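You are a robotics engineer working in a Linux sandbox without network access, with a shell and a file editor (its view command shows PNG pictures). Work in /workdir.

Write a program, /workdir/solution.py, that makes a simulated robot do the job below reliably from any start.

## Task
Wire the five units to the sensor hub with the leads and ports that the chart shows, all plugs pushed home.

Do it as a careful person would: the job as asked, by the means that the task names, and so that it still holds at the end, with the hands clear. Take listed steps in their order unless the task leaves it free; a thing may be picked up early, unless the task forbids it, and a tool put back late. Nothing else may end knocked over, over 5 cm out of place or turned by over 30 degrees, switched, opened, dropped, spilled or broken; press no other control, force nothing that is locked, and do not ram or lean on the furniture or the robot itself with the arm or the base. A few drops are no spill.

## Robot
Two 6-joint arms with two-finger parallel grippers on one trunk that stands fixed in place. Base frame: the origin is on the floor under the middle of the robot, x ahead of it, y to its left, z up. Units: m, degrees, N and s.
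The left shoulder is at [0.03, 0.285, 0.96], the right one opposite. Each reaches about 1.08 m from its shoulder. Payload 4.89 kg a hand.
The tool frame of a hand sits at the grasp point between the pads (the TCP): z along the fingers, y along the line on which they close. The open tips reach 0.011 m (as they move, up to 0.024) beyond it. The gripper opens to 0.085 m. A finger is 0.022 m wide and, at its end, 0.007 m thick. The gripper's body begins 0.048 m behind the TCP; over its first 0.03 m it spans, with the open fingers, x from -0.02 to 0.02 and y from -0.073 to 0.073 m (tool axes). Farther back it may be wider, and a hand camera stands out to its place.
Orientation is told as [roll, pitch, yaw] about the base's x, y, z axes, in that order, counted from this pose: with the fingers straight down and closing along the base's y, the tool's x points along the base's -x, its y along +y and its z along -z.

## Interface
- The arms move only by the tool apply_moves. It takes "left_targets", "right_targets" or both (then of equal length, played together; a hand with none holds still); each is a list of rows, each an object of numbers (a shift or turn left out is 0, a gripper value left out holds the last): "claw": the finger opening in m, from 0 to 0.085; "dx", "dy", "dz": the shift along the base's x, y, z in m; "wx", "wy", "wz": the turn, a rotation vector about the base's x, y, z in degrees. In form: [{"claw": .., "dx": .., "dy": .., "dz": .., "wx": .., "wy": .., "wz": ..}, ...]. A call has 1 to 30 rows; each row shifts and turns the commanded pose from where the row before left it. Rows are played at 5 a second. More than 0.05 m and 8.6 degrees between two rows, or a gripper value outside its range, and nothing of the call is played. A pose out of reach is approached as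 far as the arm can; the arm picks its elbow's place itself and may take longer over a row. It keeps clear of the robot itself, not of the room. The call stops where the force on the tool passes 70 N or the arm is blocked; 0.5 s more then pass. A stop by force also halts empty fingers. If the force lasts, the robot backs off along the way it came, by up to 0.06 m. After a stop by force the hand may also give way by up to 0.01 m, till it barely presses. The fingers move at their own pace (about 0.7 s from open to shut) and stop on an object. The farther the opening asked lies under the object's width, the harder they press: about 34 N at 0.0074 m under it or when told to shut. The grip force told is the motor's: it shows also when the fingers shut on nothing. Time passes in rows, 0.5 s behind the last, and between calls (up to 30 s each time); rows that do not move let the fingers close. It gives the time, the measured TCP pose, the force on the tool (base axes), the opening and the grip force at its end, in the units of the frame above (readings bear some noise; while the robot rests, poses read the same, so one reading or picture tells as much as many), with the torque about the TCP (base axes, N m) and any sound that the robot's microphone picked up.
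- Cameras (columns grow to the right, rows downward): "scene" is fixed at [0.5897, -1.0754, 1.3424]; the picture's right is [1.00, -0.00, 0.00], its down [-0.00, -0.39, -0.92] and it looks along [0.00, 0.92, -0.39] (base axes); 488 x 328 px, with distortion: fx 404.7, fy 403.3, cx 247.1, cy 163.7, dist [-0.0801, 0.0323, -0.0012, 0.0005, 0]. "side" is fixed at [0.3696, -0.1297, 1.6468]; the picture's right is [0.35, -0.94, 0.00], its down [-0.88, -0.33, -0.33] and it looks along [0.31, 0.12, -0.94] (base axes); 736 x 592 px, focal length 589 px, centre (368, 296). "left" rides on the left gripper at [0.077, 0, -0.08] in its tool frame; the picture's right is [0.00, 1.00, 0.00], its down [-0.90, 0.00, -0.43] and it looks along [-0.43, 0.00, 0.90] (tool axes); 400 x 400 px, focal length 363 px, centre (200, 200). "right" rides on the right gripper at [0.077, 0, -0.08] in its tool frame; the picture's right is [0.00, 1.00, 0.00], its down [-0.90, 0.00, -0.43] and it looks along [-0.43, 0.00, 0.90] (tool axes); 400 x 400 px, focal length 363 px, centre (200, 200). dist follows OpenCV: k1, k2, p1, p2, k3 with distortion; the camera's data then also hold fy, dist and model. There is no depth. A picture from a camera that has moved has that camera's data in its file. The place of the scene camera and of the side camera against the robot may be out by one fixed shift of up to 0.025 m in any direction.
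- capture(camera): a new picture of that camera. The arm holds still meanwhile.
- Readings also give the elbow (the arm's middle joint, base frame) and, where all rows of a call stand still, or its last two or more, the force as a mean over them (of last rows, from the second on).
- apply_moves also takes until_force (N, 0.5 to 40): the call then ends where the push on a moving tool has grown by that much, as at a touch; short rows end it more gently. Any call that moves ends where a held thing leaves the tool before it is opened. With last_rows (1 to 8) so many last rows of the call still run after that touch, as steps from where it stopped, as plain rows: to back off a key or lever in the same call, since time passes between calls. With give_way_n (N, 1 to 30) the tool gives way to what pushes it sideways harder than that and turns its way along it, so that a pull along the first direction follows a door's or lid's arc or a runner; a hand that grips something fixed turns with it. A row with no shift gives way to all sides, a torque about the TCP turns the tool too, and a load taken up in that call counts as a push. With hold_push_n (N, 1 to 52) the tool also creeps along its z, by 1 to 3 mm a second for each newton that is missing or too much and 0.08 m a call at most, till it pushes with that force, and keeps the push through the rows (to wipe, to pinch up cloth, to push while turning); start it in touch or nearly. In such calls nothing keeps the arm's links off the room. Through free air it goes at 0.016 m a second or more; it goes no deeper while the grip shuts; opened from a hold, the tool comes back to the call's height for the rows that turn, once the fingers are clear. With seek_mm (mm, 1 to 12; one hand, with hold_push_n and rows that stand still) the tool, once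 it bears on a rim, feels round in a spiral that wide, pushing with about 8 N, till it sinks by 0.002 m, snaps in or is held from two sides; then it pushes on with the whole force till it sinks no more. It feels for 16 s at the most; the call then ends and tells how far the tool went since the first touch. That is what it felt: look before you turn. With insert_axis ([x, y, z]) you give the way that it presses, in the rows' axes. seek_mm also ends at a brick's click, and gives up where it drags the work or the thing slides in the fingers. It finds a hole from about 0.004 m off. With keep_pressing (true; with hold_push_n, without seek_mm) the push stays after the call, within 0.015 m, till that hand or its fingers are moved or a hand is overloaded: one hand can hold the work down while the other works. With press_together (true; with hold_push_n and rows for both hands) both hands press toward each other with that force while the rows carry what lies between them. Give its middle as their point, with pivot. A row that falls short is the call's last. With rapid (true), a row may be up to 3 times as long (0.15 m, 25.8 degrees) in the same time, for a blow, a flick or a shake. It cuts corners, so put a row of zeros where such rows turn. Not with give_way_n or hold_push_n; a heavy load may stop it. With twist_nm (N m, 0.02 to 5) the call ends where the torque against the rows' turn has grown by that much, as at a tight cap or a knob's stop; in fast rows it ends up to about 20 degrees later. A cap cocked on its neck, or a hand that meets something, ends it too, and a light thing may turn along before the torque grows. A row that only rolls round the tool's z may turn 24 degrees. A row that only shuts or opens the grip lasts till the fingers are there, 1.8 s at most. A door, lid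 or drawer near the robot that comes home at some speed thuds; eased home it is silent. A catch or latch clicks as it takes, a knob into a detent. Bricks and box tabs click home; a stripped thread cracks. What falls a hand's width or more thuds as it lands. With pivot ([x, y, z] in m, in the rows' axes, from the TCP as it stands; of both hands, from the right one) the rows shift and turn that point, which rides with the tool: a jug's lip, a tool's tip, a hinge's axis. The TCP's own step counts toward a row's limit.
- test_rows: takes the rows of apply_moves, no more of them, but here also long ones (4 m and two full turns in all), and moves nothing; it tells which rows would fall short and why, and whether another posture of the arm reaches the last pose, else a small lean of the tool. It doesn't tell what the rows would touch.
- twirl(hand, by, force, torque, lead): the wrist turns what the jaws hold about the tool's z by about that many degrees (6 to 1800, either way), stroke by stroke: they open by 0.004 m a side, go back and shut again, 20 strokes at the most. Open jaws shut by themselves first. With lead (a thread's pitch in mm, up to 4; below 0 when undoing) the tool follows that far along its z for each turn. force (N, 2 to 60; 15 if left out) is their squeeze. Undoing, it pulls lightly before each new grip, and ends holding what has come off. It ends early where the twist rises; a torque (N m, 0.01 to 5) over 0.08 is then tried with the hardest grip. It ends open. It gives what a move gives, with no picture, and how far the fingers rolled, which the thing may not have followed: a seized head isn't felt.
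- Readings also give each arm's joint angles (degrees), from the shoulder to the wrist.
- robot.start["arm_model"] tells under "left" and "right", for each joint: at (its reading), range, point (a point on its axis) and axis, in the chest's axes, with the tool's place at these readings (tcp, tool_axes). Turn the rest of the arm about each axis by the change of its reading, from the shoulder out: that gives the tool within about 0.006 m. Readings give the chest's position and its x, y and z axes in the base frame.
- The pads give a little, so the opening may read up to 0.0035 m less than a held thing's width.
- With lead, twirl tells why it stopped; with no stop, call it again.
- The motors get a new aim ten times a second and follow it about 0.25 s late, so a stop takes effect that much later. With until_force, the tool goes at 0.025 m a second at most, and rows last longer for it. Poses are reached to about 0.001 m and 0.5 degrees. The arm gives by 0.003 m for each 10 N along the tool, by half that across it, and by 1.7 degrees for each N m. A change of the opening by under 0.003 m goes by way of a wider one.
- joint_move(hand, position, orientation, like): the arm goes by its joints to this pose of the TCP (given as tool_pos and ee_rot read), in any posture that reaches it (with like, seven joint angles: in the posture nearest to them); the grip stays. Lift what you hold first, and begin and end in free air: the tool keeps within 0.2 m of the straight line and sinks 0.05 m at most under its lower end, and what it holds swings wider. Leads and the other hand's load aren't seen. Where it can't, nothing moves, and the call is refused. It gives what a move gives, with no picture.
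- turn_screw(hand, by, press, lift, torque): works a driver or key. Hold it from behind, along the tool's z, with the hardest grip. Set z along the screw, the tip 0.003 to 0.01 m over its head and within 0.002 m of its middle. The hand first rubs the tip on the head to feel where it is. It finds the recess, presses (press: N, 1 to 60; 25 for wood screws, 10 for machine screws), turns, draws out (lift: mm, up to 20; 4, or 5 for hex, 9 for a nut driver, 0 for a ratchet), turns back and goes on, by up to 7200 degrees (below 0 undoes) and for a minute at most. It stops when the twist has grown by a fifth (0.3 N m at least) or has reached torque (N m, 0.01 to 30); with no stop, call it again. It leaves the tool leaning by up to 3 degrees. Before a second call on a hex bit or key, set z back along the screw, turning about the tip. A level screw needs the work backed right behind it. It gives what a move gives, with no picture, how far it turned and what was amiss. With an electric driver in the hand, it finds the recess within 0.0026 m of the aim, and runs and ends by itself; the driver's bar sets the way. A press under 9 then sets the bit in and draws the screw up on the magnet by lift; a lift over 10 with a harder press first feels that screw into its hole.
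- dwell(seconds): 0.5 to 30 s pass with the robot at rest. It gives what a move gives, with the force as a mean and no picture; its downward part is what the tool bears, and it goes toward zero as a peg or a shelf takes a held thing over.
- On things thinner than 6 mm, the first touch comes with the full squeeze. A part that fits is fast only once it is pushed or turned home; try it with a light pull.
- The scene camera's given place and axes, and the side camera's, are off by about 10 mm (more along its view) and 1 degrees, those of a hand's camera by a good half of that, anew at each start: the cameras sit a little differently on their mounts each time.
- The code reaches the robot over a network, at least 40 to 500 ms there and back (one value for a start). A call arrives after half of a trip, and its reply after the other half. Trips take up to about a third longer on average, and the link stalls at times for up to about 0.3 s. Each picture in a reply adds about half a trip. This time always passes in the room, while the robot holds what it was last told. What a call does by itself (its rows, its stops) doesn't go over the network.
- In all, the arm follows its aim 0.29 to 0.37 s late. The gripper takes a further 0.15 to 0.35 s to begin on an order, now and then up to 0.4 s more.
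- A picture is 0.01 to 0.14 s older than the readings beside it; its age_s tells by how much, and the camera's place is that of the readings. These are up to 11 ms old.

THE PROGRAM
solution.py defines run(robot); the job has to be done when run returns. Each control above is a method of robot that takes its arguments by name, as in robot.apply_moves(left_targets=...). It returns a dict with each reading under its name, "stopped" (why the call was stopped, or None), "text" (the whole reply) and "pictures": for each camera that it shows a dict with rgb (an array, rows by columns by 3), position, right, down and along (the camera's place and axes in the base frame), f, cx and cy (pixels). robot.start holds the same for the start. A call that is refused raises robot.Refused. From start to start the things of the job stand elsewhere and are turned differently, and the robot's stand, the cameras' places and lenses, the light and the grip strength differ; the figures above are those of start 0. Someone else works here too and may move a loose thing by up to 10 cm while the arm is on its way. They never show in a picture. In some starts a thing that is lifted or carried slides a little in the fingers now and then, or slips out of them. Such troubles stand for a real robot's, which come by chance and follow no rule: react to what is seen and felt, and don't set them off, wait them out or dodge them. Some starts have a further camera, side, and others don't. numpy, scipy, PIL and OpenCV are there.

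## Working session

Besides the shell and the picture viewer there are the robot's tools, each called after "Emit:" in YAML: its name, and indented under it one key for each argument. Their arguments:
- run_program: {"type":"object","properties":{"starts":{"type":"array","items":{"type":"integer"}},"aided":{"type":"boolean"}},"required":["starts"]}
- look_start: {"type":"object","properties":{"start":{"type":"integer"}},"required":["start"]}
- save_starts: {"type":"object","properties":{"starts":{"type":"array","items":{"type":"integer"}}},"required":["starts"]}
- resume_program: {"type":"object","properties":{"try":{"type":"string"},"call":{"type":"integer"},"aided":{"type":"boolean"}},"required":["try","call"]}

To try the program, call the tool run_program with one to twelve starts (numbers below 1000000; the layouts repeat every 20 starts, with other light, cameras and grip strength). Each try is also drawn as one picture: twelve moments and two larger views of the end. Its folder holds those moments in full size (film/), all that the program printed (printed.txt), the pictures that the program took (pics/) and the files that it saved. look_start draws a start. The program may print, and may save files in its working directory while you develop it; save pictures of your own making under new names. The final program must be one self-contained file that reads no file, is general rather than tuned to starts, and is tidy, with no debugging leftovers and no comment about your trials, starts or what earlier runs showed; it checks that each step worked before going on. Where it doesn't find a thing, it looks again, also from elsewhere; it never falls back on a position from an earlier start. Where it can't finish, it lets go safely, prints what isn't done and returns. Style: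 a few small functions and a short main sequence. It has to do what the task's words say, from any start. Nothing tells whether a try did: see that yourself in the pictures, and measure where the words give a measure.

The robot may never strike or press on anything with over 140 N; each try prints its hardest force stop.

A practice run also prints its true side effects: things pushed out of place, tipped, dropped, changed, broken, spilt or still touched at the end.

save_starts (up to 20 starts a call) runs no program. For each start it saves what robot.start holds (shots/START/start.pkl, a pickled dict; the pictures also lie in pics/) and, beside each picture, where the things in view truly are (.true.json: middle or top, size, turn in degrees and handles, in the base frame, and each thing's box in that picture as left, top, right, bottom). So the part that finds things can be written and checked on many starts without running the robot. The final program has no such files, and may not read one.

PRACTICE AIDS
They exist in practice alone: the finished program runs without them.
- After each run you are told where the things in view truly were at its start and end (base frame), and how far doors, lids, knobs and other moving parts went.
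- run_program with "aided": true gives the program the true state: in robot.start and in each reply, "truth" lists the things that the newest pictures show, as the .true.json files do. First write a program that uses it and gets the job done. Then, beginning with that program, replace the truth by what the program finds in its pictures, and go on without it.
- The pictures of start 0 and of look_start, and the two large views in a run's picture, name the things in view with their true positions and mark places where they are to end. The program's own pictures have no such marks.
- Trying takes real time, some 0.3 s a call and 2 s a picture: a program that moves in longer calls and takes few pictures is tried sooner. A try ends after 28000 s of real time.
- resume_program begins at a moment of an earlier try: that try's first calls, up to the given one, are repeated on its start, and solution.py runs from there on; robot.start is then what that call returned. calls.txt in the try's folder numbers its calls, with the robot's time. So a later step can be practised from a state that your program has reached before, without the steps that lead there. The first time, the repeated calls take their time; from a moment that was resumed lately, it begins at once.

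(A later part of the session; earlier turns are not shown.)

```bash
cd /workdir && ls && wc -l src/*.py solution.py && cat build.sh && cat src/a_core.py src/b_hand.py
```

```text
ba.py
base1.py
build.sh
coarse.py
exp1.py
force_over.py
lib.py
m1.py
m2.py
m3.py
m4.py
m5.py
m6.py
m7.py
mont.py
pics
plug.py
resume.py
runs
shots
show.py
solution.py
src
src_008
src_014
src_015
start0
summ.py
t1.py
t10.py
t11.py
t12.py
t13.py
t14.py
t15.py
t16.py
t17.py
t18.py
t19.py
t2.py
t20.py
t21.py
t3.py
t4.py
t5.py
t6.py
t7.py
t8.py
t9.py
tools.py
v
   108 src/a_core.py
   278 src/b_hand.py
   313 src/c_see.py
   398 src/d_act.py
    72 src/z_dev.py
  1169 solution.py
  2338 total
#!/bin/sh
# usage: build.sh [dev]
cd /workdir; cat src/a_core.py src/b_hand.py src/c_see.py src/d_act.py > lib.py
if [ "$1" = dev ]; then cat lib.py src/z_dev.py > solution.py; else cp lib.py solution.py; fi
"""Wires five units to a sensor hub as the chart behind them shows, with the right arm and its camera.

Once the ports are measured, all places are in the bench frame: the origin lies on the mat under the
hub, x points into the ports, y to the left and z up. A tool attitude is (yaw, tilt, roll) and a plug
pose is (x, y, z, yaw, pitch), with the pin pointing along the yaw. Units are m, degrees and N.
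"""
import copy
import itertools

import cv2
import numpy as np
from scipy import ndimage
from scipy.optimize import least_squares, linear_sum_assignment
from scipy.sparse.csgraph import dijkstra
from scipy.spatial import cKDTree
from scipy.spatial.transform import Rotation

AHEAD, LEFT, UP = np.eye(3)
FINGERS_DOWN = np.diag([-1.0, 1.0, -1.0])
SHOULDER = np.array([0.03, -0.285, 0.96])
CAMERA = np.array([0.077, 0.0, -0.08])          # in the tool frame
CAMERA_AXIS = np.array([-0.4306, 0.0, 0.9025])
FINGERTIP = 0.0235                              # beyond the TCP, with the fingers nearly shut
WIDE, NARROW, SLIT = 0.085, 0.023, 0.02         # finger openings for looking, for a plug and for a cable
TILT = 15.0                                     # keeps the gripper's body off the units at a port

COLOURS = ("red", "yellow", "green", "blue", "white")
PLUG_WIDTH, PLUG_HALF_LENGTH, PIN_LENGTH = 0.014, 0.013, 0.011
PLUG_REACH = 0.035                              # from a port to where the cable leaves its plug
PORT_HEIGHT, CARRY_HEIGHT = 0.04, 0.08
MAT_HALVES = (0.13, -0.2)                       # two looks from these places along the row cover the mat
LOOPS_X, OPEN_X = -0.155, -0.2                  # plugged leads hang out to the first, and leave the second free


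class Failed(Exception):
    """The job cannot go on."""


# ---------------------------------------------------------------- geometry

def spin(yaw):
    return Rotation.from_euler("z", yaw, degrees=True).as_matrix()


def rotation(yaw, tilt=0.0, roll=0.0):
    """The axes of something that heads along yaw, with its nose raised by tilt."""
    return Rotation.from_euler("yxz", np.stack(np.broadcast_arrays(-tilt, roll, yaw), -1), degrees=True).as_matrix()


def tool_axes(attitude):
    return rotation(*attitude) @ FINGERS_DOWN


def heading(vector):
    return np.degrees(np.arctan2(vector[..., 1], vector[..., 0]))


def wrap(angle, about=0.0):
    return (angle - about + 180) % 360 - 180 + about


def length(vector):
    return np.linalg.norm(vector, axis=-1)


def grid(*ranges):
    return np.stack(np.meshgrid(*ranges, indexing="ij"), -1)


class View:
    """A picture, with the camera's position and axes (right, down, along)."""

    def __init__(self, picture):
        self.rgb = picture["rgb"]
        self.position = np.array(picture["position"], float)
        self.axes = np.array([picture["right"], picture["down"], picture["along"]], float).T
        self.focal = np.array([picture["f"], picture.get("fy", picture["f"])])
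        self.centre = np.array([picture["cx"], picture["cy"]])
        self.distortion = picture.get("dist")
        red, green, blue = cv2.split(np.log(cv2.GaussianBlur(self.rgb.astype(np.float32), (0, 0), 0.6) + 8))
        self.tint = cv2.merge([red - green, blue - green, green])
        self.labels = None

    def remounted(self, error):
        """This view with the camera shifted and turned, in its own axes, by its mounting error."""
        view = copy.copy(self)
        view.position = self.position + self.axes @ error[:3]
        view.axes = self.axes @ Rotation.from_rotvec(error[3:]).as_matrix()
        return view

    def project(self, points):
        local = (points - self.position) @ self.axes
        flat = local[..., :2] / np.maximum(local[..., 2:], 1e-3)
        if self.distortion is not None:
            square = np.minimum((flat ** 2).sum(-1, keepdims=True), 2.0)
            flat = flat * (1 + square * (self.distortion[0] + square * self.distortion[1]))
        return flat * self.focal + self.centre

    def rays(self, pixels):
        rays = np.c_[(np.reshape(pixels, (-1, 2)) - self.centre) / self.focal, np.ones(np.size(pixels) // 2)]
        return rays @ self.axes.T / length(rays)[:, None]

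    def sample(self, image, points, mode=cv2.INTER_LINEAR, outside=0.0):
        """The image's values where a two-dimensional array of points is seen."""
        return cv2.remap(image, self.project(points).astype(np.float32), None, mode, borderValue=(outside,) * 3)

    def mask(self, colour):
        return (self.labels == COLOURS.index(colour) + 1).astype(np.float32)


# ---------------------------------------------------------------- the arm

class Hand:
    """The right arm and its camera, in a frame that can be moved onto the bench."""

    def __init__(self, robot):
        self.robot, self.reply = robot, robot.start
        self.origin, self.yaw = np.zeros(3), 0.0
        self.mount_error = np.zeros(6)
        self.sounds = ""

    def shift_frame(self, origin, yaw):
        self.origin, self.yaw = self.origin + spin(self.yaw) @ origin, self.yaw + yaw

    @property
    def position(self):
        return (self.reply["right_tool_pos"] - self.origin) @ spin(self.yaw)

    @property
    def attitude(self):
        """The measured attitude, with the yaw counted through whole turns as the wrist does."""
        tilt, roll, yaw = Rotation.from_euler("xyz", self.reply["right_ee_rot"], degrees=True).as_euler("yxz", degrees=True)
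        joints = self.reply["right_joint angles"]
        return np.array([wrap(yaw, joints[0] - joints[6]) - self.yaw, -tilt, roll])

    @property
    def opening(self):
        return self.reply["right_opening"]

    @property
    def force(self):
        return self.reply["right_contact_force"] @ spin(self.yaw)

    def middle_yaw(self, place):
        """The tool's yaw at the middle of the wrist's range, when the hand is at this place."""
        return heading(self.origin + spin(self.yaw) @ place[:3] - SHOULDER) - self.yaw

    def can_turn_to(self, place, yaw):
        return abs(yaw - self.middle_yaw(place)) < 158

    def play(self, rows, **options):
        self.reply = self.robot.apply_moves(right_targets=rows, **options)
        self.sounds += str(self.reply.get("heard", ""))

    def move(self, *places, attitude=None, claw=None, step=0.04, **options):
        """Moves through the places while turning to the attitude. Tells whether the hand got there unstopped."""
        corners = np.array([self.position, *places])
        start = self.attitude
        turn = np.zeros(3) if attitude is None else attitude - start
        run = np.r_[0, np.cumsum(length(np.diff(corners, axis=0)) + 1e-9)]
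        count = int(np.ceil(max(run[-1] / step, np.abs(turn).sum() / 7)))
        shares = np.r_[np.arange(count), count - 0.4, count - 0.1, count, count] / count
        points = np.stack([np.interp(shares * run[-1], run, c) for c in corners.T], -1) @ spin(self.yaw).T
        turns = Rotation.from_matrix(spin(self.yaw) @ rotation(*(start + shares[:, None] * turn).T))
        steps = np.c_[np.diff(points, axis=0), (turns[1:] * turns[:-1].inv()).as_rotvec(degrees=True)]
        rows = [dict(zip(("dx", "dy", "dz", "wx", "wy", "wz"), row)) for row in steps.tolist()]
        if claw is not None:
            rows[0]["claw"] = claw
        for first in range(0, len(rows), 30):
            self.play(rows[first:first + 30], **options)
            if self.reply["stopped"]:
                return False
        if length(self.position - corners[-1]) > 0.002:     # a lagging arm gets time to settle
            self.play([{}])
        return length(self.position - corners[-1]) < 0.005

    def grip(self, opening):
        self.play([{"claw": opening}, {}])

    def picture(self):
        view = View(self.robot.capture(camera="right")["pictures"]["right"]).remounted(self.mount_error)
        view.position, view.axes = (view.position - self.origin) @ spin(self.yaw), spin(self.yaw).T @ view.axes
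        return view

    def look_from(self, eye, attitude, claw=WIDE):
        self.move(eye - tool_axes(attitude) @ CAMERA, attitude=attitude, claw=claw)
        return self.picture()

    def look_at(self, target, distance, attitude):
        return self.look_from(target - distance * tool_axes(attitude) @ CAMERA_AXIS, attitude)


def park_left_arm(robot):
    """Takes the left hand out to its own side, where it is not in the right arm's way."""
    shift = np.array([0.3, 0.62, 1.15]) - robot.start["left_tool_pos"]
    count = int(length(shift) / 0.04) + 1
    robot.apply_moves(left_targets=[dict(zip(("dx", "dy", "dz"), (shift / count).tolist()))] * count)


# ---------------------------------------------------------------- finding the row and measuring its ports

UNIT_PATCH = np.array([0.038, 0, 0.025])        # the middle of what is seen of a unit, from the foot of its front


def unit_masks(view):
    """The yellow, red and blue pixels, each under the place of the unit of that colour along the row."""
    hue, saturation, value = cv2.split(cv2.cvtColor(view.rgb.astype(np.float32) / 255, cv2.COLOR_RGB2HSV))
    saturation = saturation * (value > 0.1)
    return {0.147: (hue > 34) & (hue < 60) & (saturation > 0.62),
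            -0.147: ((hue < 16) | (hue > 340)) & (saturation > 0.5),
            -0.222: (hue > 204) & (hue < 240) & (saturation > 0.42)}


def match_row(views, heights):
    """Where the three coloured units line up best in these views: (score, middle of the hub, facing yaw)."""
    cell, best = 0.01, (-1.0, None, None)
    masks = [unit_masks(view) for view in views]
    for height in heights:
        plane = grid(np.arange(0, 1.4, cell), np.arange(-0.9, 0.9, cell), [height])[:, :, 0]
        maps = {place: cv2.blur(sum(v.sample(m[place].astype(np.float32), plane) for v, m in zip(views, masks)) ** 2, (5, 5))
                for place in masks[0]}
        for yaw in range(-88, 89, 2):
            x, y, _ = spin(yaw) @ LEFT / cell
            score = np.prod([cv2.warpAffine(seen, np.array([[1, 0, -place * y], [0, 1, -place * x]]), seen.shape[::-1])
                             for place, seen in maps.items()], axis=0) ** (1 / 3) / len(views) ** 2
            if score.max() > best[0]:
                best = (score.max(), plane.reshape(-1, 3)[score.argmax()], yaw)
    return best


def adjust_row(views, hub, yaw):
    """The middle of the hub and the facing yaw, adjusted so that the coloured units fall on their patches."""
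    patches = []
    for view in views:
        for place, mask in unit_masks(view).items():
            pixels, centre = np.argwhere(mask)[:, ::-1], view.project(hub + place * spin(yaw) @ LEFT)
            for _ in range(5):
                near = length(pixels - centre) < 0.055 * view.focal[0] / length(hub - view.position)
                centre = np.average(pixels, 0, near + 1e-9)
            patches.append((view, place, centre))
    row = least_squares(lambda row: np.concatenate([view.project(row[:3] + place * spin(row[3]) @ LEFT) - centre
                                                    for view, place, centre in patches]), np.r_[hub, yaw], loss="soft_l1").x
    return row[:3], row[3]


def find_row(hand):
    """Puts the hand's frame roughly onto the bench."""
    heights = np.arange(0.66, 0.93, 0.02)
    views = [View(picture) for picture in hand.robot.start["pictures"].values()]
    for sweep in (0, 35, -35, 70, None):
        _, hub, yaw = match_row(views, heights)
        middle = np.array([*(hub - 0.035 * spin(yaw) @ LEFT)[:2], max(hub[2], 0.76)])
        close = [hand.look_at(middle, 0.62, (yaw + turn, tilt, 0)) for turn, tilt in ((10, 0), (-10, 25))]
        score, hub, yaw = match_row(close, heights)
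        if score > 0.2:
            hub, yaw = adjust_row(close, hub, yaw)
            hand.shift_frame(hub - spin(yaw) @ UNIT_PATCH, yaw)
            return
        if sweep is not None:
            views += close + [hand.look_from(np.array([0.35, -0.1, 1.35]), (sweep, 10, 0))]
    raise Failed("the hub and its units were not found")


def find_holes(view):
    """The pixels of the dark round holes that lie about in the plane of the units' fronts."""
    cell = 0.0004
    front = grid([0], np.arange(-0.42, 0.36, cell), np.arange(-0.02, 0.1, cell))[0]
    light = view.sample(view.rgb.astype(np.float32).sum(-1), front, cv2.INTER_CUBIC, np.nan)
    seen = ndimage.binary_erosion(np.isfinite(light), iterations=15)
    light = np.log(np.nan_to_num(light).clip(0) + 15)
    smooth = ndimage.gaussian_filter(light, 2)
    rim, core = ([np.roll(smooth, offset, (0, 1)) for offset in np.rint(ring(0, radius / cell)[:, 1:]).astype(int)]
                 for radius in (0.0046, 0.0012))
    darkness = (np.min(rim, 0) - np.max(core, 0)) * seen
    offsets = grid(np.arange(-12, 13), np.arange(-12, 13))
    radius, holes = length(offsets), []
    for spot in np.argwhere((darkness > 0.08) & (darkness == ndimage.maximum_filter(darkness, 15))).astype(float):
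        for _ in range(3):
            patch = cv2.getRectSubPix(light, (25, 25), (spot[1], spot[0]))
            dark, bright = np.median(patch[radius < 4]), np.median(patch[(radius > 9.5) & (radius < 12)])
            weight = np.clip(((bright - patch) / max(bright - dark, 0.01) - 0.3) / 0.4, 0, 1) * (radius < 9.5) + 1e-9
            spot += np.average(offsets.reshape(-1, 2), 0, weight.ravel())
        holes.append(view.project(front[0, 0] + np.r_[0, spot * cell]))
    return np.reshape(holes, (-1, 2))


def link_holes(views):
    """Holes seen in three views or more: their rough places, and their sightings as (hole, view, pixel)."""
    holes = [find_holes(view) for view in views]
    owner = np.concatenate([np.full(len(h), k) for k, h in enumerate(holes)])
    pixels, eyes = np.concatenate(holes), np.array([view.position for view in views])[owner]
    rays = np.concatenate([view.rays(h) for view, h in zip(views, holes)])
    i, j = np.nonzero((owner[:, None] < owner) & (rays @ rays.T < 0.97))
    square = np.cross(rays[j], np.cross(rays[i], rays[j]))
    places = eyes[i] + rays[i] * (((eyes[j] - eyes[i]) * square).sum(1) / (rays[i] * square).sum(1))[:, None]
    places = places[length(places[:, ::2] - [0, PORT_HEIGHT]) < 0.07]
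    votes = np.clip(1 - (length(np.cross(places[:, None] - eyes, rays)) / 0.008) ** 2, 0, 1)
    found, sightings = [], []
    while len(places):
        best = np.argmax(sum(votes[:, owner == k].max(1) for k in set(owner)))
        members = [np.argmax(votes[best] * (owner == k)) for k in set(owner[votes[best] > 0])]
        if len(members) < 3:
            break
        sightings += [(len(found), owner[m], pixels[m]) for m in members]
        found.append(places[best])
        votes[:, members] = 0
    return np.array(found), sightings


def measure_ports(views):
    """The ports from left to right and the camera's mounting error, adjusted together; None unless ten line up."""
    places, sightings = link_holes(views)
    if len(places) < 10:
        return None

    def misfit(unknowns):
        mounted, holes = [view.remounted(unknowns[:6]) for view in views], unknowns[6:].reshape(-1, 3)
        return np.concatenate([mounted[k].project(holes[i]) - pixel for i, k, pixel in sightings] + [unknowns[:6] / 0.03])

    best = least_squares(misfit, np.r_[np.zeros(6), places.ravel()], loss="soft_l1", f_scale=0.4, x_scale=0.001).x
    holes = best[6:].reshape(-1, 3)
    lines = [length(np.cross(holes - a, (b - a) / length(b - a))) < 0.0015
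             for a, b in itertools.combinations(holes, 2) if abs(b - a)[2] < 0.002]
    ports = holes[max(lines, key=np.sum, default=[])]
    return (ports[np.argsort(-ports[:, 1])], best[:6]) if len(ports) == 10 else None


SURVEY = [(0.18, -25, 35, 0), (0.18, 0, 20, 0), (0.16, 25, 35, 0), (0.04, 25, 25, -25), (0.03, 0, 42, 0),
          (0.02, -28, 25, 25), (-0.1, -25, 35, 0), (-0.11, 0, 12, 0), (-0.13, 28, 32, 0), (-0.24, 25, 30, 0),
          (-0.25, 0, 38, 0), (-0.24, -25, 28, 0)]     # place along the row, then the tool's attitude


def survey_row(hand):
    """Measures the ports and sets the hand's frame and camera right. Gives the ports and the tint around each."""
    for offset in (0, 0.025, -0.025):
        views = [hand.look_at(np.array([0, y + offset, PORT_HEIGHT]), 0.25 + abs(offset), attitude)
                 for y, *attitude in SURVEY]
        measured = measure_ports(views)
        if measured:
            break
    else:
        raise Failed("the ten ports were not found")
    ports, hand.mount_error = measured
    beside = ports[:, None] + grid([0], [-0.014, -0.011, 0.011, 0.014], [-0.008, -0.004, 0]).reshape(-1, 3)
    tints = [view.remounted(hand.mount_error).sample(view.tint, beside, outside=np.nan) for view in views]
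    hub = np.argmin(ports[:-4, 1] - ports[4:, 1])
    origin, yaw = ports[hub:hub + 5].mean(0) - PORT_HEIGHT * UP, heading(ports[0] - ports[-1]) - 90
    hand.shift_frame(origin, yaw)
    return (ports - origin) @ spin(yaw), np.nanmedian(np.concatenate(tints, 1), 1), hub


# ---------------------------------------------------------------- reading the chart

LINE_TINTS = np.array([[1.0, 0.0], [0.15, -1.0], [-0.85, -0.5], [-0.65, 0.75]])    # of the first four COLOURS


def chart_rows(view):
    """For hub ports 1 to 5, the colour of the line and the tint of the unit's swatch; None if it can't be made out."""
    slope, across = np.meshgrid(np.arange(0.32, 0.01, -0.001), np.arange(0.25, -0.25, -0.001), indexing="ij")
    tint = view.sample(view.tint, np.stack([0.085 + 0.45 * slope, across, 0.89 * slope], -1))
    tint -= np.median(tint[60:240, 120:380], (0, 1))
    number_box = np.ones((38, 58), np.float32)
    number_box[3:35, 8:50], number_box[7:31, 22:36] = 0, 0.6
    _, likeness, _, (left, top) = cv2.minMaxLoc(
        cv2.matchTemplate(tint[:, :220, 2], np.tile(number_box, (5, 1)), cv2.TM_CCOEFF_NORMED))
    if likeness < 0.5:
        return None
    rows = np.split(tint[top:top + 5 * 38, left + 58:], 5)
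    strength = np.array([(np.median(row[:, :100, :2], 1) @ LINE_TINTS.T).max(0) for row in rows])
    leads = linear_sum_assignment(np.c_[strength, np.full(5, 0.3)], maximize=True)[1]
    if any((lead < 4) != (max(s) > 0.3) for lead, s in zip(leads, strength)):
        return None
    swatch = np.argmax(ndimage.uniform_filter1d(sum(np.median(length(row[:, :260, :2]), 0) for row in rows), 15))
    return [COLOURS[k] for k in leads], np.array([np.median(row[12:-12, swatch - 5:swatch + 6], (0, 1)) for row in rows])


def read_chart(hand, tints, hub):
    """For each lead's colour, the numbers of its two ports in the row, the left one first."""
    for distance, yaw, tilt in ((0.55, 0, 22), (0.6, 10, 12), (0.5, -10, 30), (0.62, -5, 20)):
        rows = chart_rows(hand.look_at(np.array([0.1, 0, 0.1]), distance, (yaw, tilt, 0)))
        if rows:
            leads, swatches = rows
            units = np.r_[:hub, hub + 5:len(tints)]
            unlike = length((swatches - swatches.mean(0))[:, None] - (tints[units] - tints[units].mean(0)))
            return {lead: sorted((hub + k, units[unit])) for lead, k, unit in zip(leads, *linear_sum_assignment(unlike ** 2))}
    raise Failed("the chart could not be read")
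```

```bash
cd /workdir && cat src/c_see.py
```

```text
# ---------------------------------------------------------------- seeing leads and plugs

LEAD_HUES = ((-2, 0.3), (-72, 0.28), (-141, 0.17), (113, 0.22))     # against the mat, with the faintest tint of each


def label_leads(view, mat_tint):
    """For each pixel: 0 for the background, else the place of its colour in COLOURS, counted from 1."""
    tint = view.tint - np.float32(mat_tint)
    on_mat = (length(tint[..., :2]) < 0.05) & (tint[..., 2] > -0.7)
    if on_mat.mean() > 0.15:
        tint = tint - np.median(tint[on_mat], axis=0)
    red, blue, light = cv2.split(tint)
    labels = np.zeros(light.shape, np.uint8)
    for number, (hue, faintest) in enumerate(LEAD_HUES, 1):
        strength = np.hypot(red, blue) * (np.abs(wrap(heading(tint) - hue)) < 34) * (light > -2)
        labels[pieces(strength > np.maximum(0.42 * ndimage.maximum_filter(strength, 7), faintest)) > 0] = number
    pale = (red > 0.045) & (red < 0.2) & (blue > -0.03) & (blue < 0.13) & (light > -0.7)
    darkest = view.rgb.min(-1)
    around = cv2.medianBlur(darkest, 2 * int(0.025 * view.focal[0] / view.position[2]) + 1)
    overexposed = (view.rgb.max(-1) > 240) & (blue > 0.045) & (darkest > 1.07 * around)
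    labels[pieces((pale | overexposed) & ~ndimage.binary_dilation(labels > 0, iterations=2)) > 0] = 5
    return labels


def pieces(mask, least=12):
    """Numbers the connected pieces of a mask, leaving specks out."""
    numbers, _ = ndimage.label(mask, np.ones((3, 3)))
    return numbers * (np.bincount(numbers.ravel())[numbers] >= least)


def mended_mask(view, colour):
    """A lead's pixels, with the gaps filled where another lead crosses it."""
    own = view.mask(colour)
    size = 2 * int(0.006 * view.focal[0] / view.position[2]) + 1
    closed = cv2.morphologyEx(own, cv2.MORPH_CLOSE, cv2.getStructuringElement(cv2.MORPH_ELLIPSE, (size, size)))
    return closed * ndimage.binary_dilation((view.labels > 0) & (own == 0)) * (own == 0) + own


def ring(x, radius):
    angles = np.arange(12) * np.pi / 6
    return np.c_[np.full(12, x), radius * np.cos(angles), radius * np.sin(angles)]


def plug_parts():
    """The corner points of a plug's convex parts: its rounded body, its boot and a stub of cable."""
    bevel = np.array([d for d in itertools.product((0, 1), repeat=3) if any(d)])
    corner = np.array([0.011, 0.005, 0.005]) + 0.002 * bevel / length(bevel)[:, None]
    body = np.concatenate([corner * signs for signs in itertools.product((-1, 1), repeat=3)])
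    return body, np.r_[ring(-0.013, 0.0045), ring(-0.0235, 0.003)], np.r_[ring(-0.02, 0.002), ring(-0.032, 0.002)]


PLUG_PARTS = plug_parts()


def outline(view, pose):
    """Points of a plug (in its own frame) that lie on its outline in this view, with the outline's normals."""
    axes = rotation(*pose[3:])
    pixels = [view.project(pose[:3] + part @ axes.T).astype(np.float32) for part in PLUG_PARTS]
    hulls = [cv2.convexHull(p, returnPoints=False)[:, 0] for p in pixels]
    points, normals = [], []
    for k, (part, pixel, hull) in enumerate(zip(PLUG_PARTS, pixels, hulls)):
        ends = np.r_[hull, hull[0]]
        edges = np.diff(pixel[ends], axis=0)
        run = np.r_[0, np.cumsum(length(edges))]
        for at in np.arange(0, run[-1], 0.0012 * view.focal[0] / length(pose[:3] - view.position)):
            i = np.searchsorted(run, at, "right") - 1
            share = (at - run[i]) / (run[i + 1] - run[i])
            point = part[ends[i]] + share * (part[ends[i + 1]] - part[ends[i]])
            spot = tuple(map(float, pixel[ends[i]] + share * edges[i]))
            hidden = any(cv2.pointPolygonTest(pixels[j][hulls[j]], spot, False) > 0 for j in range(3) if j != k)
            if not hidden and point[0] > -0.031:
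                points.append(point)
                normals.append(edges[i, ::-1] * [1, -1] / length(edges[i]))
    return np.array(points), np.array(normals)


def fit_plug(view, image, pose, spans, steps, trust=0.0, gripped=False):
    """The pose near the given one whose outline has the most contrast in the image, and that contrast (0 to 1).

    The search spans and steps are along the plug's own x, y and z, and in yaw and pitch. Trust favours small
    changes. The flanks of a gripped plug are left out, since the fingers have edges of their own there.
    """
    points, normals = outline(view, pose)
    used = ~(gripped & (np.abs(points[:, 1]) > 0.0066))
    points, normals, change = points[used], normals[used], np.zeros(5)
    for spans, steps in ((spans, steps), (np.sign(spans) * steps, np.divide(steps, 3))):
        changes = change + grid(*[np.linspace(-s, s, 2 * round(s / d) + 1) for s, d in zip(spans, steps)]).reshape(-1, 5)
        poses = pose + np.c_[changes[:, :3] @ rotation(*pose[3:]).T, changes[:, 3:]]
        pixels = view.project(poses[:, None, :3] + points @ rotation(poses[:, 3], poses[:, 4]).transpose(0, 2, 1))
        inner, outer = (cv2.remap(image, (pixels + side * normals).astype(np.float32), None, cv2.INTER_LINEAR,
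                                  borderMode=cv2.BORDER_REPLICATE) for side in (-1.3, 1.3))
        step = length(np.atleast_3d(inner - outer))
        contrast = (step / (step + 0.25)).mean(1)
        best = np.argmax(contrast - trust * np.log1p(((changes / [0.003, 0.0015, 0.003, 7, 7]) ** 2).sum(1)))
        change = changes[best]
    return poses[best], contrast[best]


def lying_plug(view, colour, place, yaws):
    """The best fit of a plug that lies on the mat near a place with about one of these yaws, and its quality."""
    image = 0.25 * cv2.GaussianBlur(mended_mask(view, colour), (0, 0), 0.7)
    fits = [fit_plug(view, image, np.array([*place[:2], PLUG_WIDTH / 2, yaw, 0]),
                     (0.006, 0.003, 0, 14, 0), (0.0015, 0.0015, 1, 7, 1)) for yaw in yaws]
    pose, contrast = max(fits, key=lambda fit: fit[1])
    return pose, contrast / 0.5


def gripped_plug(view, pose):
    """The true pose of a plug between the fingers that is thought to have this pose, and the fit's contrast.

    One picture tells little about depth and pitch, so these are changed only where the plug has clearly slid.
    """
    seen, contrast = fit_plug(view, view.tint * np.float32([3, 3, 1]), pose, (0.008, 0.0009, 0.01, 0, 27),
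                              (0.0016, 0.0009, 0.0008, 1, 3), trust=0.025, gripped=True)
    shift, sight = (seen - pose)[:3], view.rays(view.project(pose[:3]))[0]
    if length(np.cross(shift, sight)) < 0.0025:
        seen[:3] -= (shift @ sight) * sight
    if abs(seen[4] - pose[4]) < 8:
        seen[4] = pose[4]
    return seen, contrast


def seated_plug(view, home):
    """The pose of the plug that sits in a port, about at its home, or None if the port is empty."""
    pose, contrast = fit_plug(view, view.tint * np.float32([3, 3, 1]), home, (0.009, 0.004, 0, 12, 0),
                              (0.001, 0.001, 1, 4, 1), trust=0.01)
    return pose if contrast > 0.45 else None


def labels_around(view, spot, along, across):
    """The labels on a patch of level ground that is laid out about a spot (x, y, z, yaw), and how far aside each is."""
    patch = grid(np.arange(*along, 0.001), np.arange(-across, across + 1e-6, 0.001), [0])[:, :, 0]
    return view.sample(view.labels, spot[:3] + patch @ spin(spot[3]).T, cv2.INTER_NEAREST), np.abs(patch[..., 1])


def clutter(view, colour, spot, along, width, opening):
    """The area (mm2) of leads that lie where the fingers come down beside a thing of this width, or across it."""
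    labels, aside = labels_around(view, spot, along, opening / 2 + 0.009)
    foreign = (labels != COLOURS.index(colour) + 1) & (labels != 5)     # highlights on the thing itself look white
    return ((labels > 0) & (foreign | (aside > width / 2 + 0.003))).sum()


def hemmed_in(view, colour, plugs):
    """Those of these plugs that have something lying close by."""
    return [plug for plug in plugs if clutter(view, colour, plug, (-0.022, 0.015), PLUG_WIDTH, NARROW) > 30]


def run_up(view, colour, pose):
    """How far ahead of a plug the fingers should come down, to slide back onto it; None if it is hemmed in.

    A long slide needs a clear way, since raking a plugged cable that far would pull its plug out.
    """
    beyond, _ = labels_around(view, pose, (0.018, 0.04), 0.008)
    if (beyond == COLOURS.index(colour) + 1).any(1).mean() > 0.8:       # its own cable runs along over it
        return None
    if clutter(view, colour, pose, (-0.018, 0.009), PLUG_WIDTH, NARROW) <= 20:
        return 0.0
    aheads = [a for a in np.arange(0.005, 0.056, 0.005)
              if a < 0.026 or clutter(view, colour, pose, (0.02, a + 0.009), PLUG_WIDTH, NARROW) <= 20]
    costs = [clutter(view, colour, pose, (a - 0.026, a + 0.009), PLUG_WIDTH, NARROW) + 400 * a for a in aheads]
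    ahead = aheads[np.argmin(costs)]
    return ahead if min(costs) < 115 and pose[0] + ahead * np.cos(np.radians(pose[3])) < -0.06 else None


def along_cable(points, start):
    """How far along a cable each of its points lies from the start at the least, going straight on at crossings."""
    steps, direct = points[:, None, :3] - points[:, :3], length(points[:, :2] - start[:2])
    askew = (np.abs(wrap(2 * (heading(steps) - points[:, 3]))) > 50) & (length(steps) > 0.003)
    costs = (length(steps) + (askew | askew.T) + 1e-6) * (length(steps) < 0.05)     # a whole 1 for each sidestep
    along = dijkstra(costs, indices=np.argmin(direct)) + direct.min()
    return np.maximum(np.nan_to_num(along, posinf=0) % 1, direct)


def still_there(view, colour, spot):
    labels, _ = labels_around(view, spot, (-0.008, 0.008), 0.003)
    return (labels == COLOURS.index(colour) + 1).any(1).mean() > 0.5


class Bench:
    """What is known of the workplace: the ports, the chart's wiring, the mat, and which ports are filled."""

    def __init__(self, hand):
        self.hand, self.filled, self.last_seen = hand, set(), dict.fromkeys(COLOURS, np.zeros(3))
        self.pinched, self.missed = ({colour: [] for colour in COLOURS} for _ in range(2))
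        find_row(hand)
        self.ports, tints, hub = survey_row(hand)
        self.wiring = read_chart(hand, tints, hub)
        self.measure_mat([hand.look_from(*self.vantage(y)) for y in MAT_HALVES])

    def measure_mat(self, views):
        """Finds the mat's tint and its corners."""
        xs, ys = np.arange(-0.4, 0, 0.004), np.arange(-0.5, 0.45, 0.004)
        ground = grid(xs, ys, [0])[:, :, 0]
        tints = np.array([view.sample(view.tint, ground, outside=np.nan) for view in views])
        middle = (xs[:, None] > -0.25) & (np.abs(ys) < 0.2)
        self.mat_tint = np.nanmedian(tints[:, middle], (0, 1))
        mat = (length((tints - self.mat_tint)[..., :2]) < 0.055).any(0)
        xs, ys = xs[mat[:, np.abs(ys) < 0.2].mean(1) > 0.5], ys[mat[xs > -0.25].mean(0) > 0.5]
        self.corners = np.array([[xs.min(), ys.min()], [0, ys.max()]])

    def margin(self, places):
        """How far places lie inside the mat's edges and the row."""
        return np.minimum(places[..., :2] - self.corners[0], self.corners[1] - places[..., :2]).min(-1)

    def home(self, port):
        """The pose of a plug that is pushed home in a port."""
        return np.r_[self.ports[port] - PLUG_HALF_LENGTH * AHEAD, 0, 0]

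    def missing(self, colour):
        return [port for port in self.wiring[colour] if port not in self.filled]

    def anchors(self, colour):
        return [self.ports[port] for port in self.wiring[colour] if port in self.filled]

    def unfinished(self):
        return [colour for colour in self.wiring if self.missing(colour)]

    def vantage(self, y):
        return np.array([-0.23, y, 0.45]), (0, -10, 0)

    def picture(self, *pose):
        """A labelled picture, from the given camera place, attitude and finger opening, or from where the hand is."""
        view = self.hand.look_from(*pose) if pose else self.hand.picture()
        view.labels = label_leads(view, self.mat_tint)
        return view

    def look_down(self, place, yaw):
        """A picture from straight above, in which what is over a place hides it, however high it hangs."""
        return self.picture(np.array([*place[:2], 0.34]), (yaw, -6, 0), NARROW)

    def spots(self, view, mask):
        """The places just above the mat that these pixels show."""
        rays = view.rays(np.argwhere(mask)[:, ::-1])
        places = view.position + rays * (0.003 - view.position[2]) / rays[:, 2:]
        return places[self.margin(places) > 0.006]

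    def locate(self, views, colour):
        spots = np.concatenate([self.spots(view, view.mask(colour)) for view in views])
        if len(spots) > 100:
            self.last_seen[colour] = spots.mean(0)

    def side_of(self, colour, plug):
        """1 if a plug ends the left leg of its lead, as the plug points, and -1 if the right one."""
        return np.sign((plug[:3] - self.last_seen[colour]) @ spin(plug[3]) @ LEFT)

    def others(self, view, colour):
        """A search tree of the places where the other leads lie."""
        return cKDTree(np.r_[self.spots(view, (view.labels > 0) & (view.mask(colour) == 0)), [[1, 0, 0]]])

    def cable(self, view, colour):
        """Points along the middle of a lead's cable, as rows of (x, y, z, yaw)."""
        spots, points = self.spots(view, view.mask(colour)), []
        for near in cKDTree(spots).query_ball_point(spots[::4], 0.009):
            spread, axes = np.linalg.eigh(np.cov(spots[near].T, bias=True))
            if spread[2] > 0.004 ** 2 and spread[1] < 0.0024 ** 2:
                points.append([*spots[near].mean(0), heading(axes[:, 2])])
        return np.reshape(points, (-1, 4))

    def pinch_opening(self, view, colour, point):
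        """The least opening at which the fingers can take this lead alone here, be it by both legs of its loop."""
        if self.margin(point) > 0.016 and clears_row(point[:3], (wrap(2 * point[3]) / 2, 0, 0)):
            for opening in [SLIT] if self.anchors(colour) else [SLIT, 2 * SLIT]:
                if clutter(view, colour, point, (-0.013, 0.014), opening - 0.011, opening) < 3:
                    return opening
        return np.inf

    def within_tether(self, colour, cable, goals):
        """How near to their goals the points of a cable can be taken without pulling at its plugged end."""
        for anchor in self.anchors(colour):
            boot = np.array([anchor[0] - PLUG_REACH, anchor[1], goals[0, 2]])
            slack = 0.9 * along_cable(cable, boot)
            goals = boot + (goals - boot) * np.minimum(slack / length(goals - boot), 1)[:, None]
            goals[slack < 0.08] = np.nan
        return goals

    def overlap(self, view, colour):
        """Whether a lead touches another loose one, and the area of its least piece if that one lies across it."""
        mat = np.zeros(view.labels.shape, np.uint8)
        corners = grid(*self.corners.T, [0]).reshape(-1, 3)
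        cv2.fillConvexPoly(mat, cv2.convexHull(view.project(corners).astype(np.int32)), 1)
        own = pieces(view.mask(colour) * mat, 45)
        others = sum((pieces(view.mask(c) * mat, 45) for c in self.unfinished() if c != colour), 0 * own)
        areas = [(own == k).sum() for k in set(own[ndimage.binary_dilation(others, iterations=4)]) - {0}]
        return len(areas) > 0, min(areas) if len(areas) > 1 else np.inf

    def loose_plugs(self, view, colour):
        """The poses of this colour's plugs that lie on the mat, the best fit first."""
        ground = grid(*[np.arange(low, high, 0.002) for low, high in self.corners.T], [0.008])[:, :, 0]
        bulk = ndimage.gaussian_filter(view.sample(mended_mask(view, colour), ground), 2.5) * (self.margin(ground) > 0.004)
        fits = []
        while bulk.max() > 0.58 and len(fits) < 10:
            place = ground.reshape(-1, 3)[bulk.argmax()]
            fits.append(lying_plug(view, colour, place, range(0, 360, 30)))
            bulk[length(ground - place) < 0.014] = 0
        taken = [anchor - out * AHEAD for anchor in self.anchors(colour) for out in (PLUG_HALF_LENGTH, 2 * PLUG_HALF_LENGTH)]
        plugs = []
        for pose, quality in sorted(fits, key=lambda fit: -fit[1]):
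            if quality > 0.55 and all(length(view.project(pose[:3]) - view.project(p[:3])) > 10 for p in taken + plugs):
                plugs.append(pose)
        return np.reshape(plugs, (-1, 5))[:len(self.missing(colour))]

    def search(self, colour):
        """Looks over the mat till this lead's loose plugs are in view. Gives the best view and those plugs."""
        found = []
        for y in (None, *MAT_HALVES, None):
            view = self.picture(*self.vantage(self.last_seen[colour][1] if y is None else y))
            found.append((view, self.loose_plugs(view, colour)))
            self.locate([view], colour)
            if len(found[-1][1]) >= len(self.missing(colour)):
                break
        return max(found, key=lambda pair: (len(pair[1]), len(self.spots(pair[0], pair[0].mask(colour)))))
```

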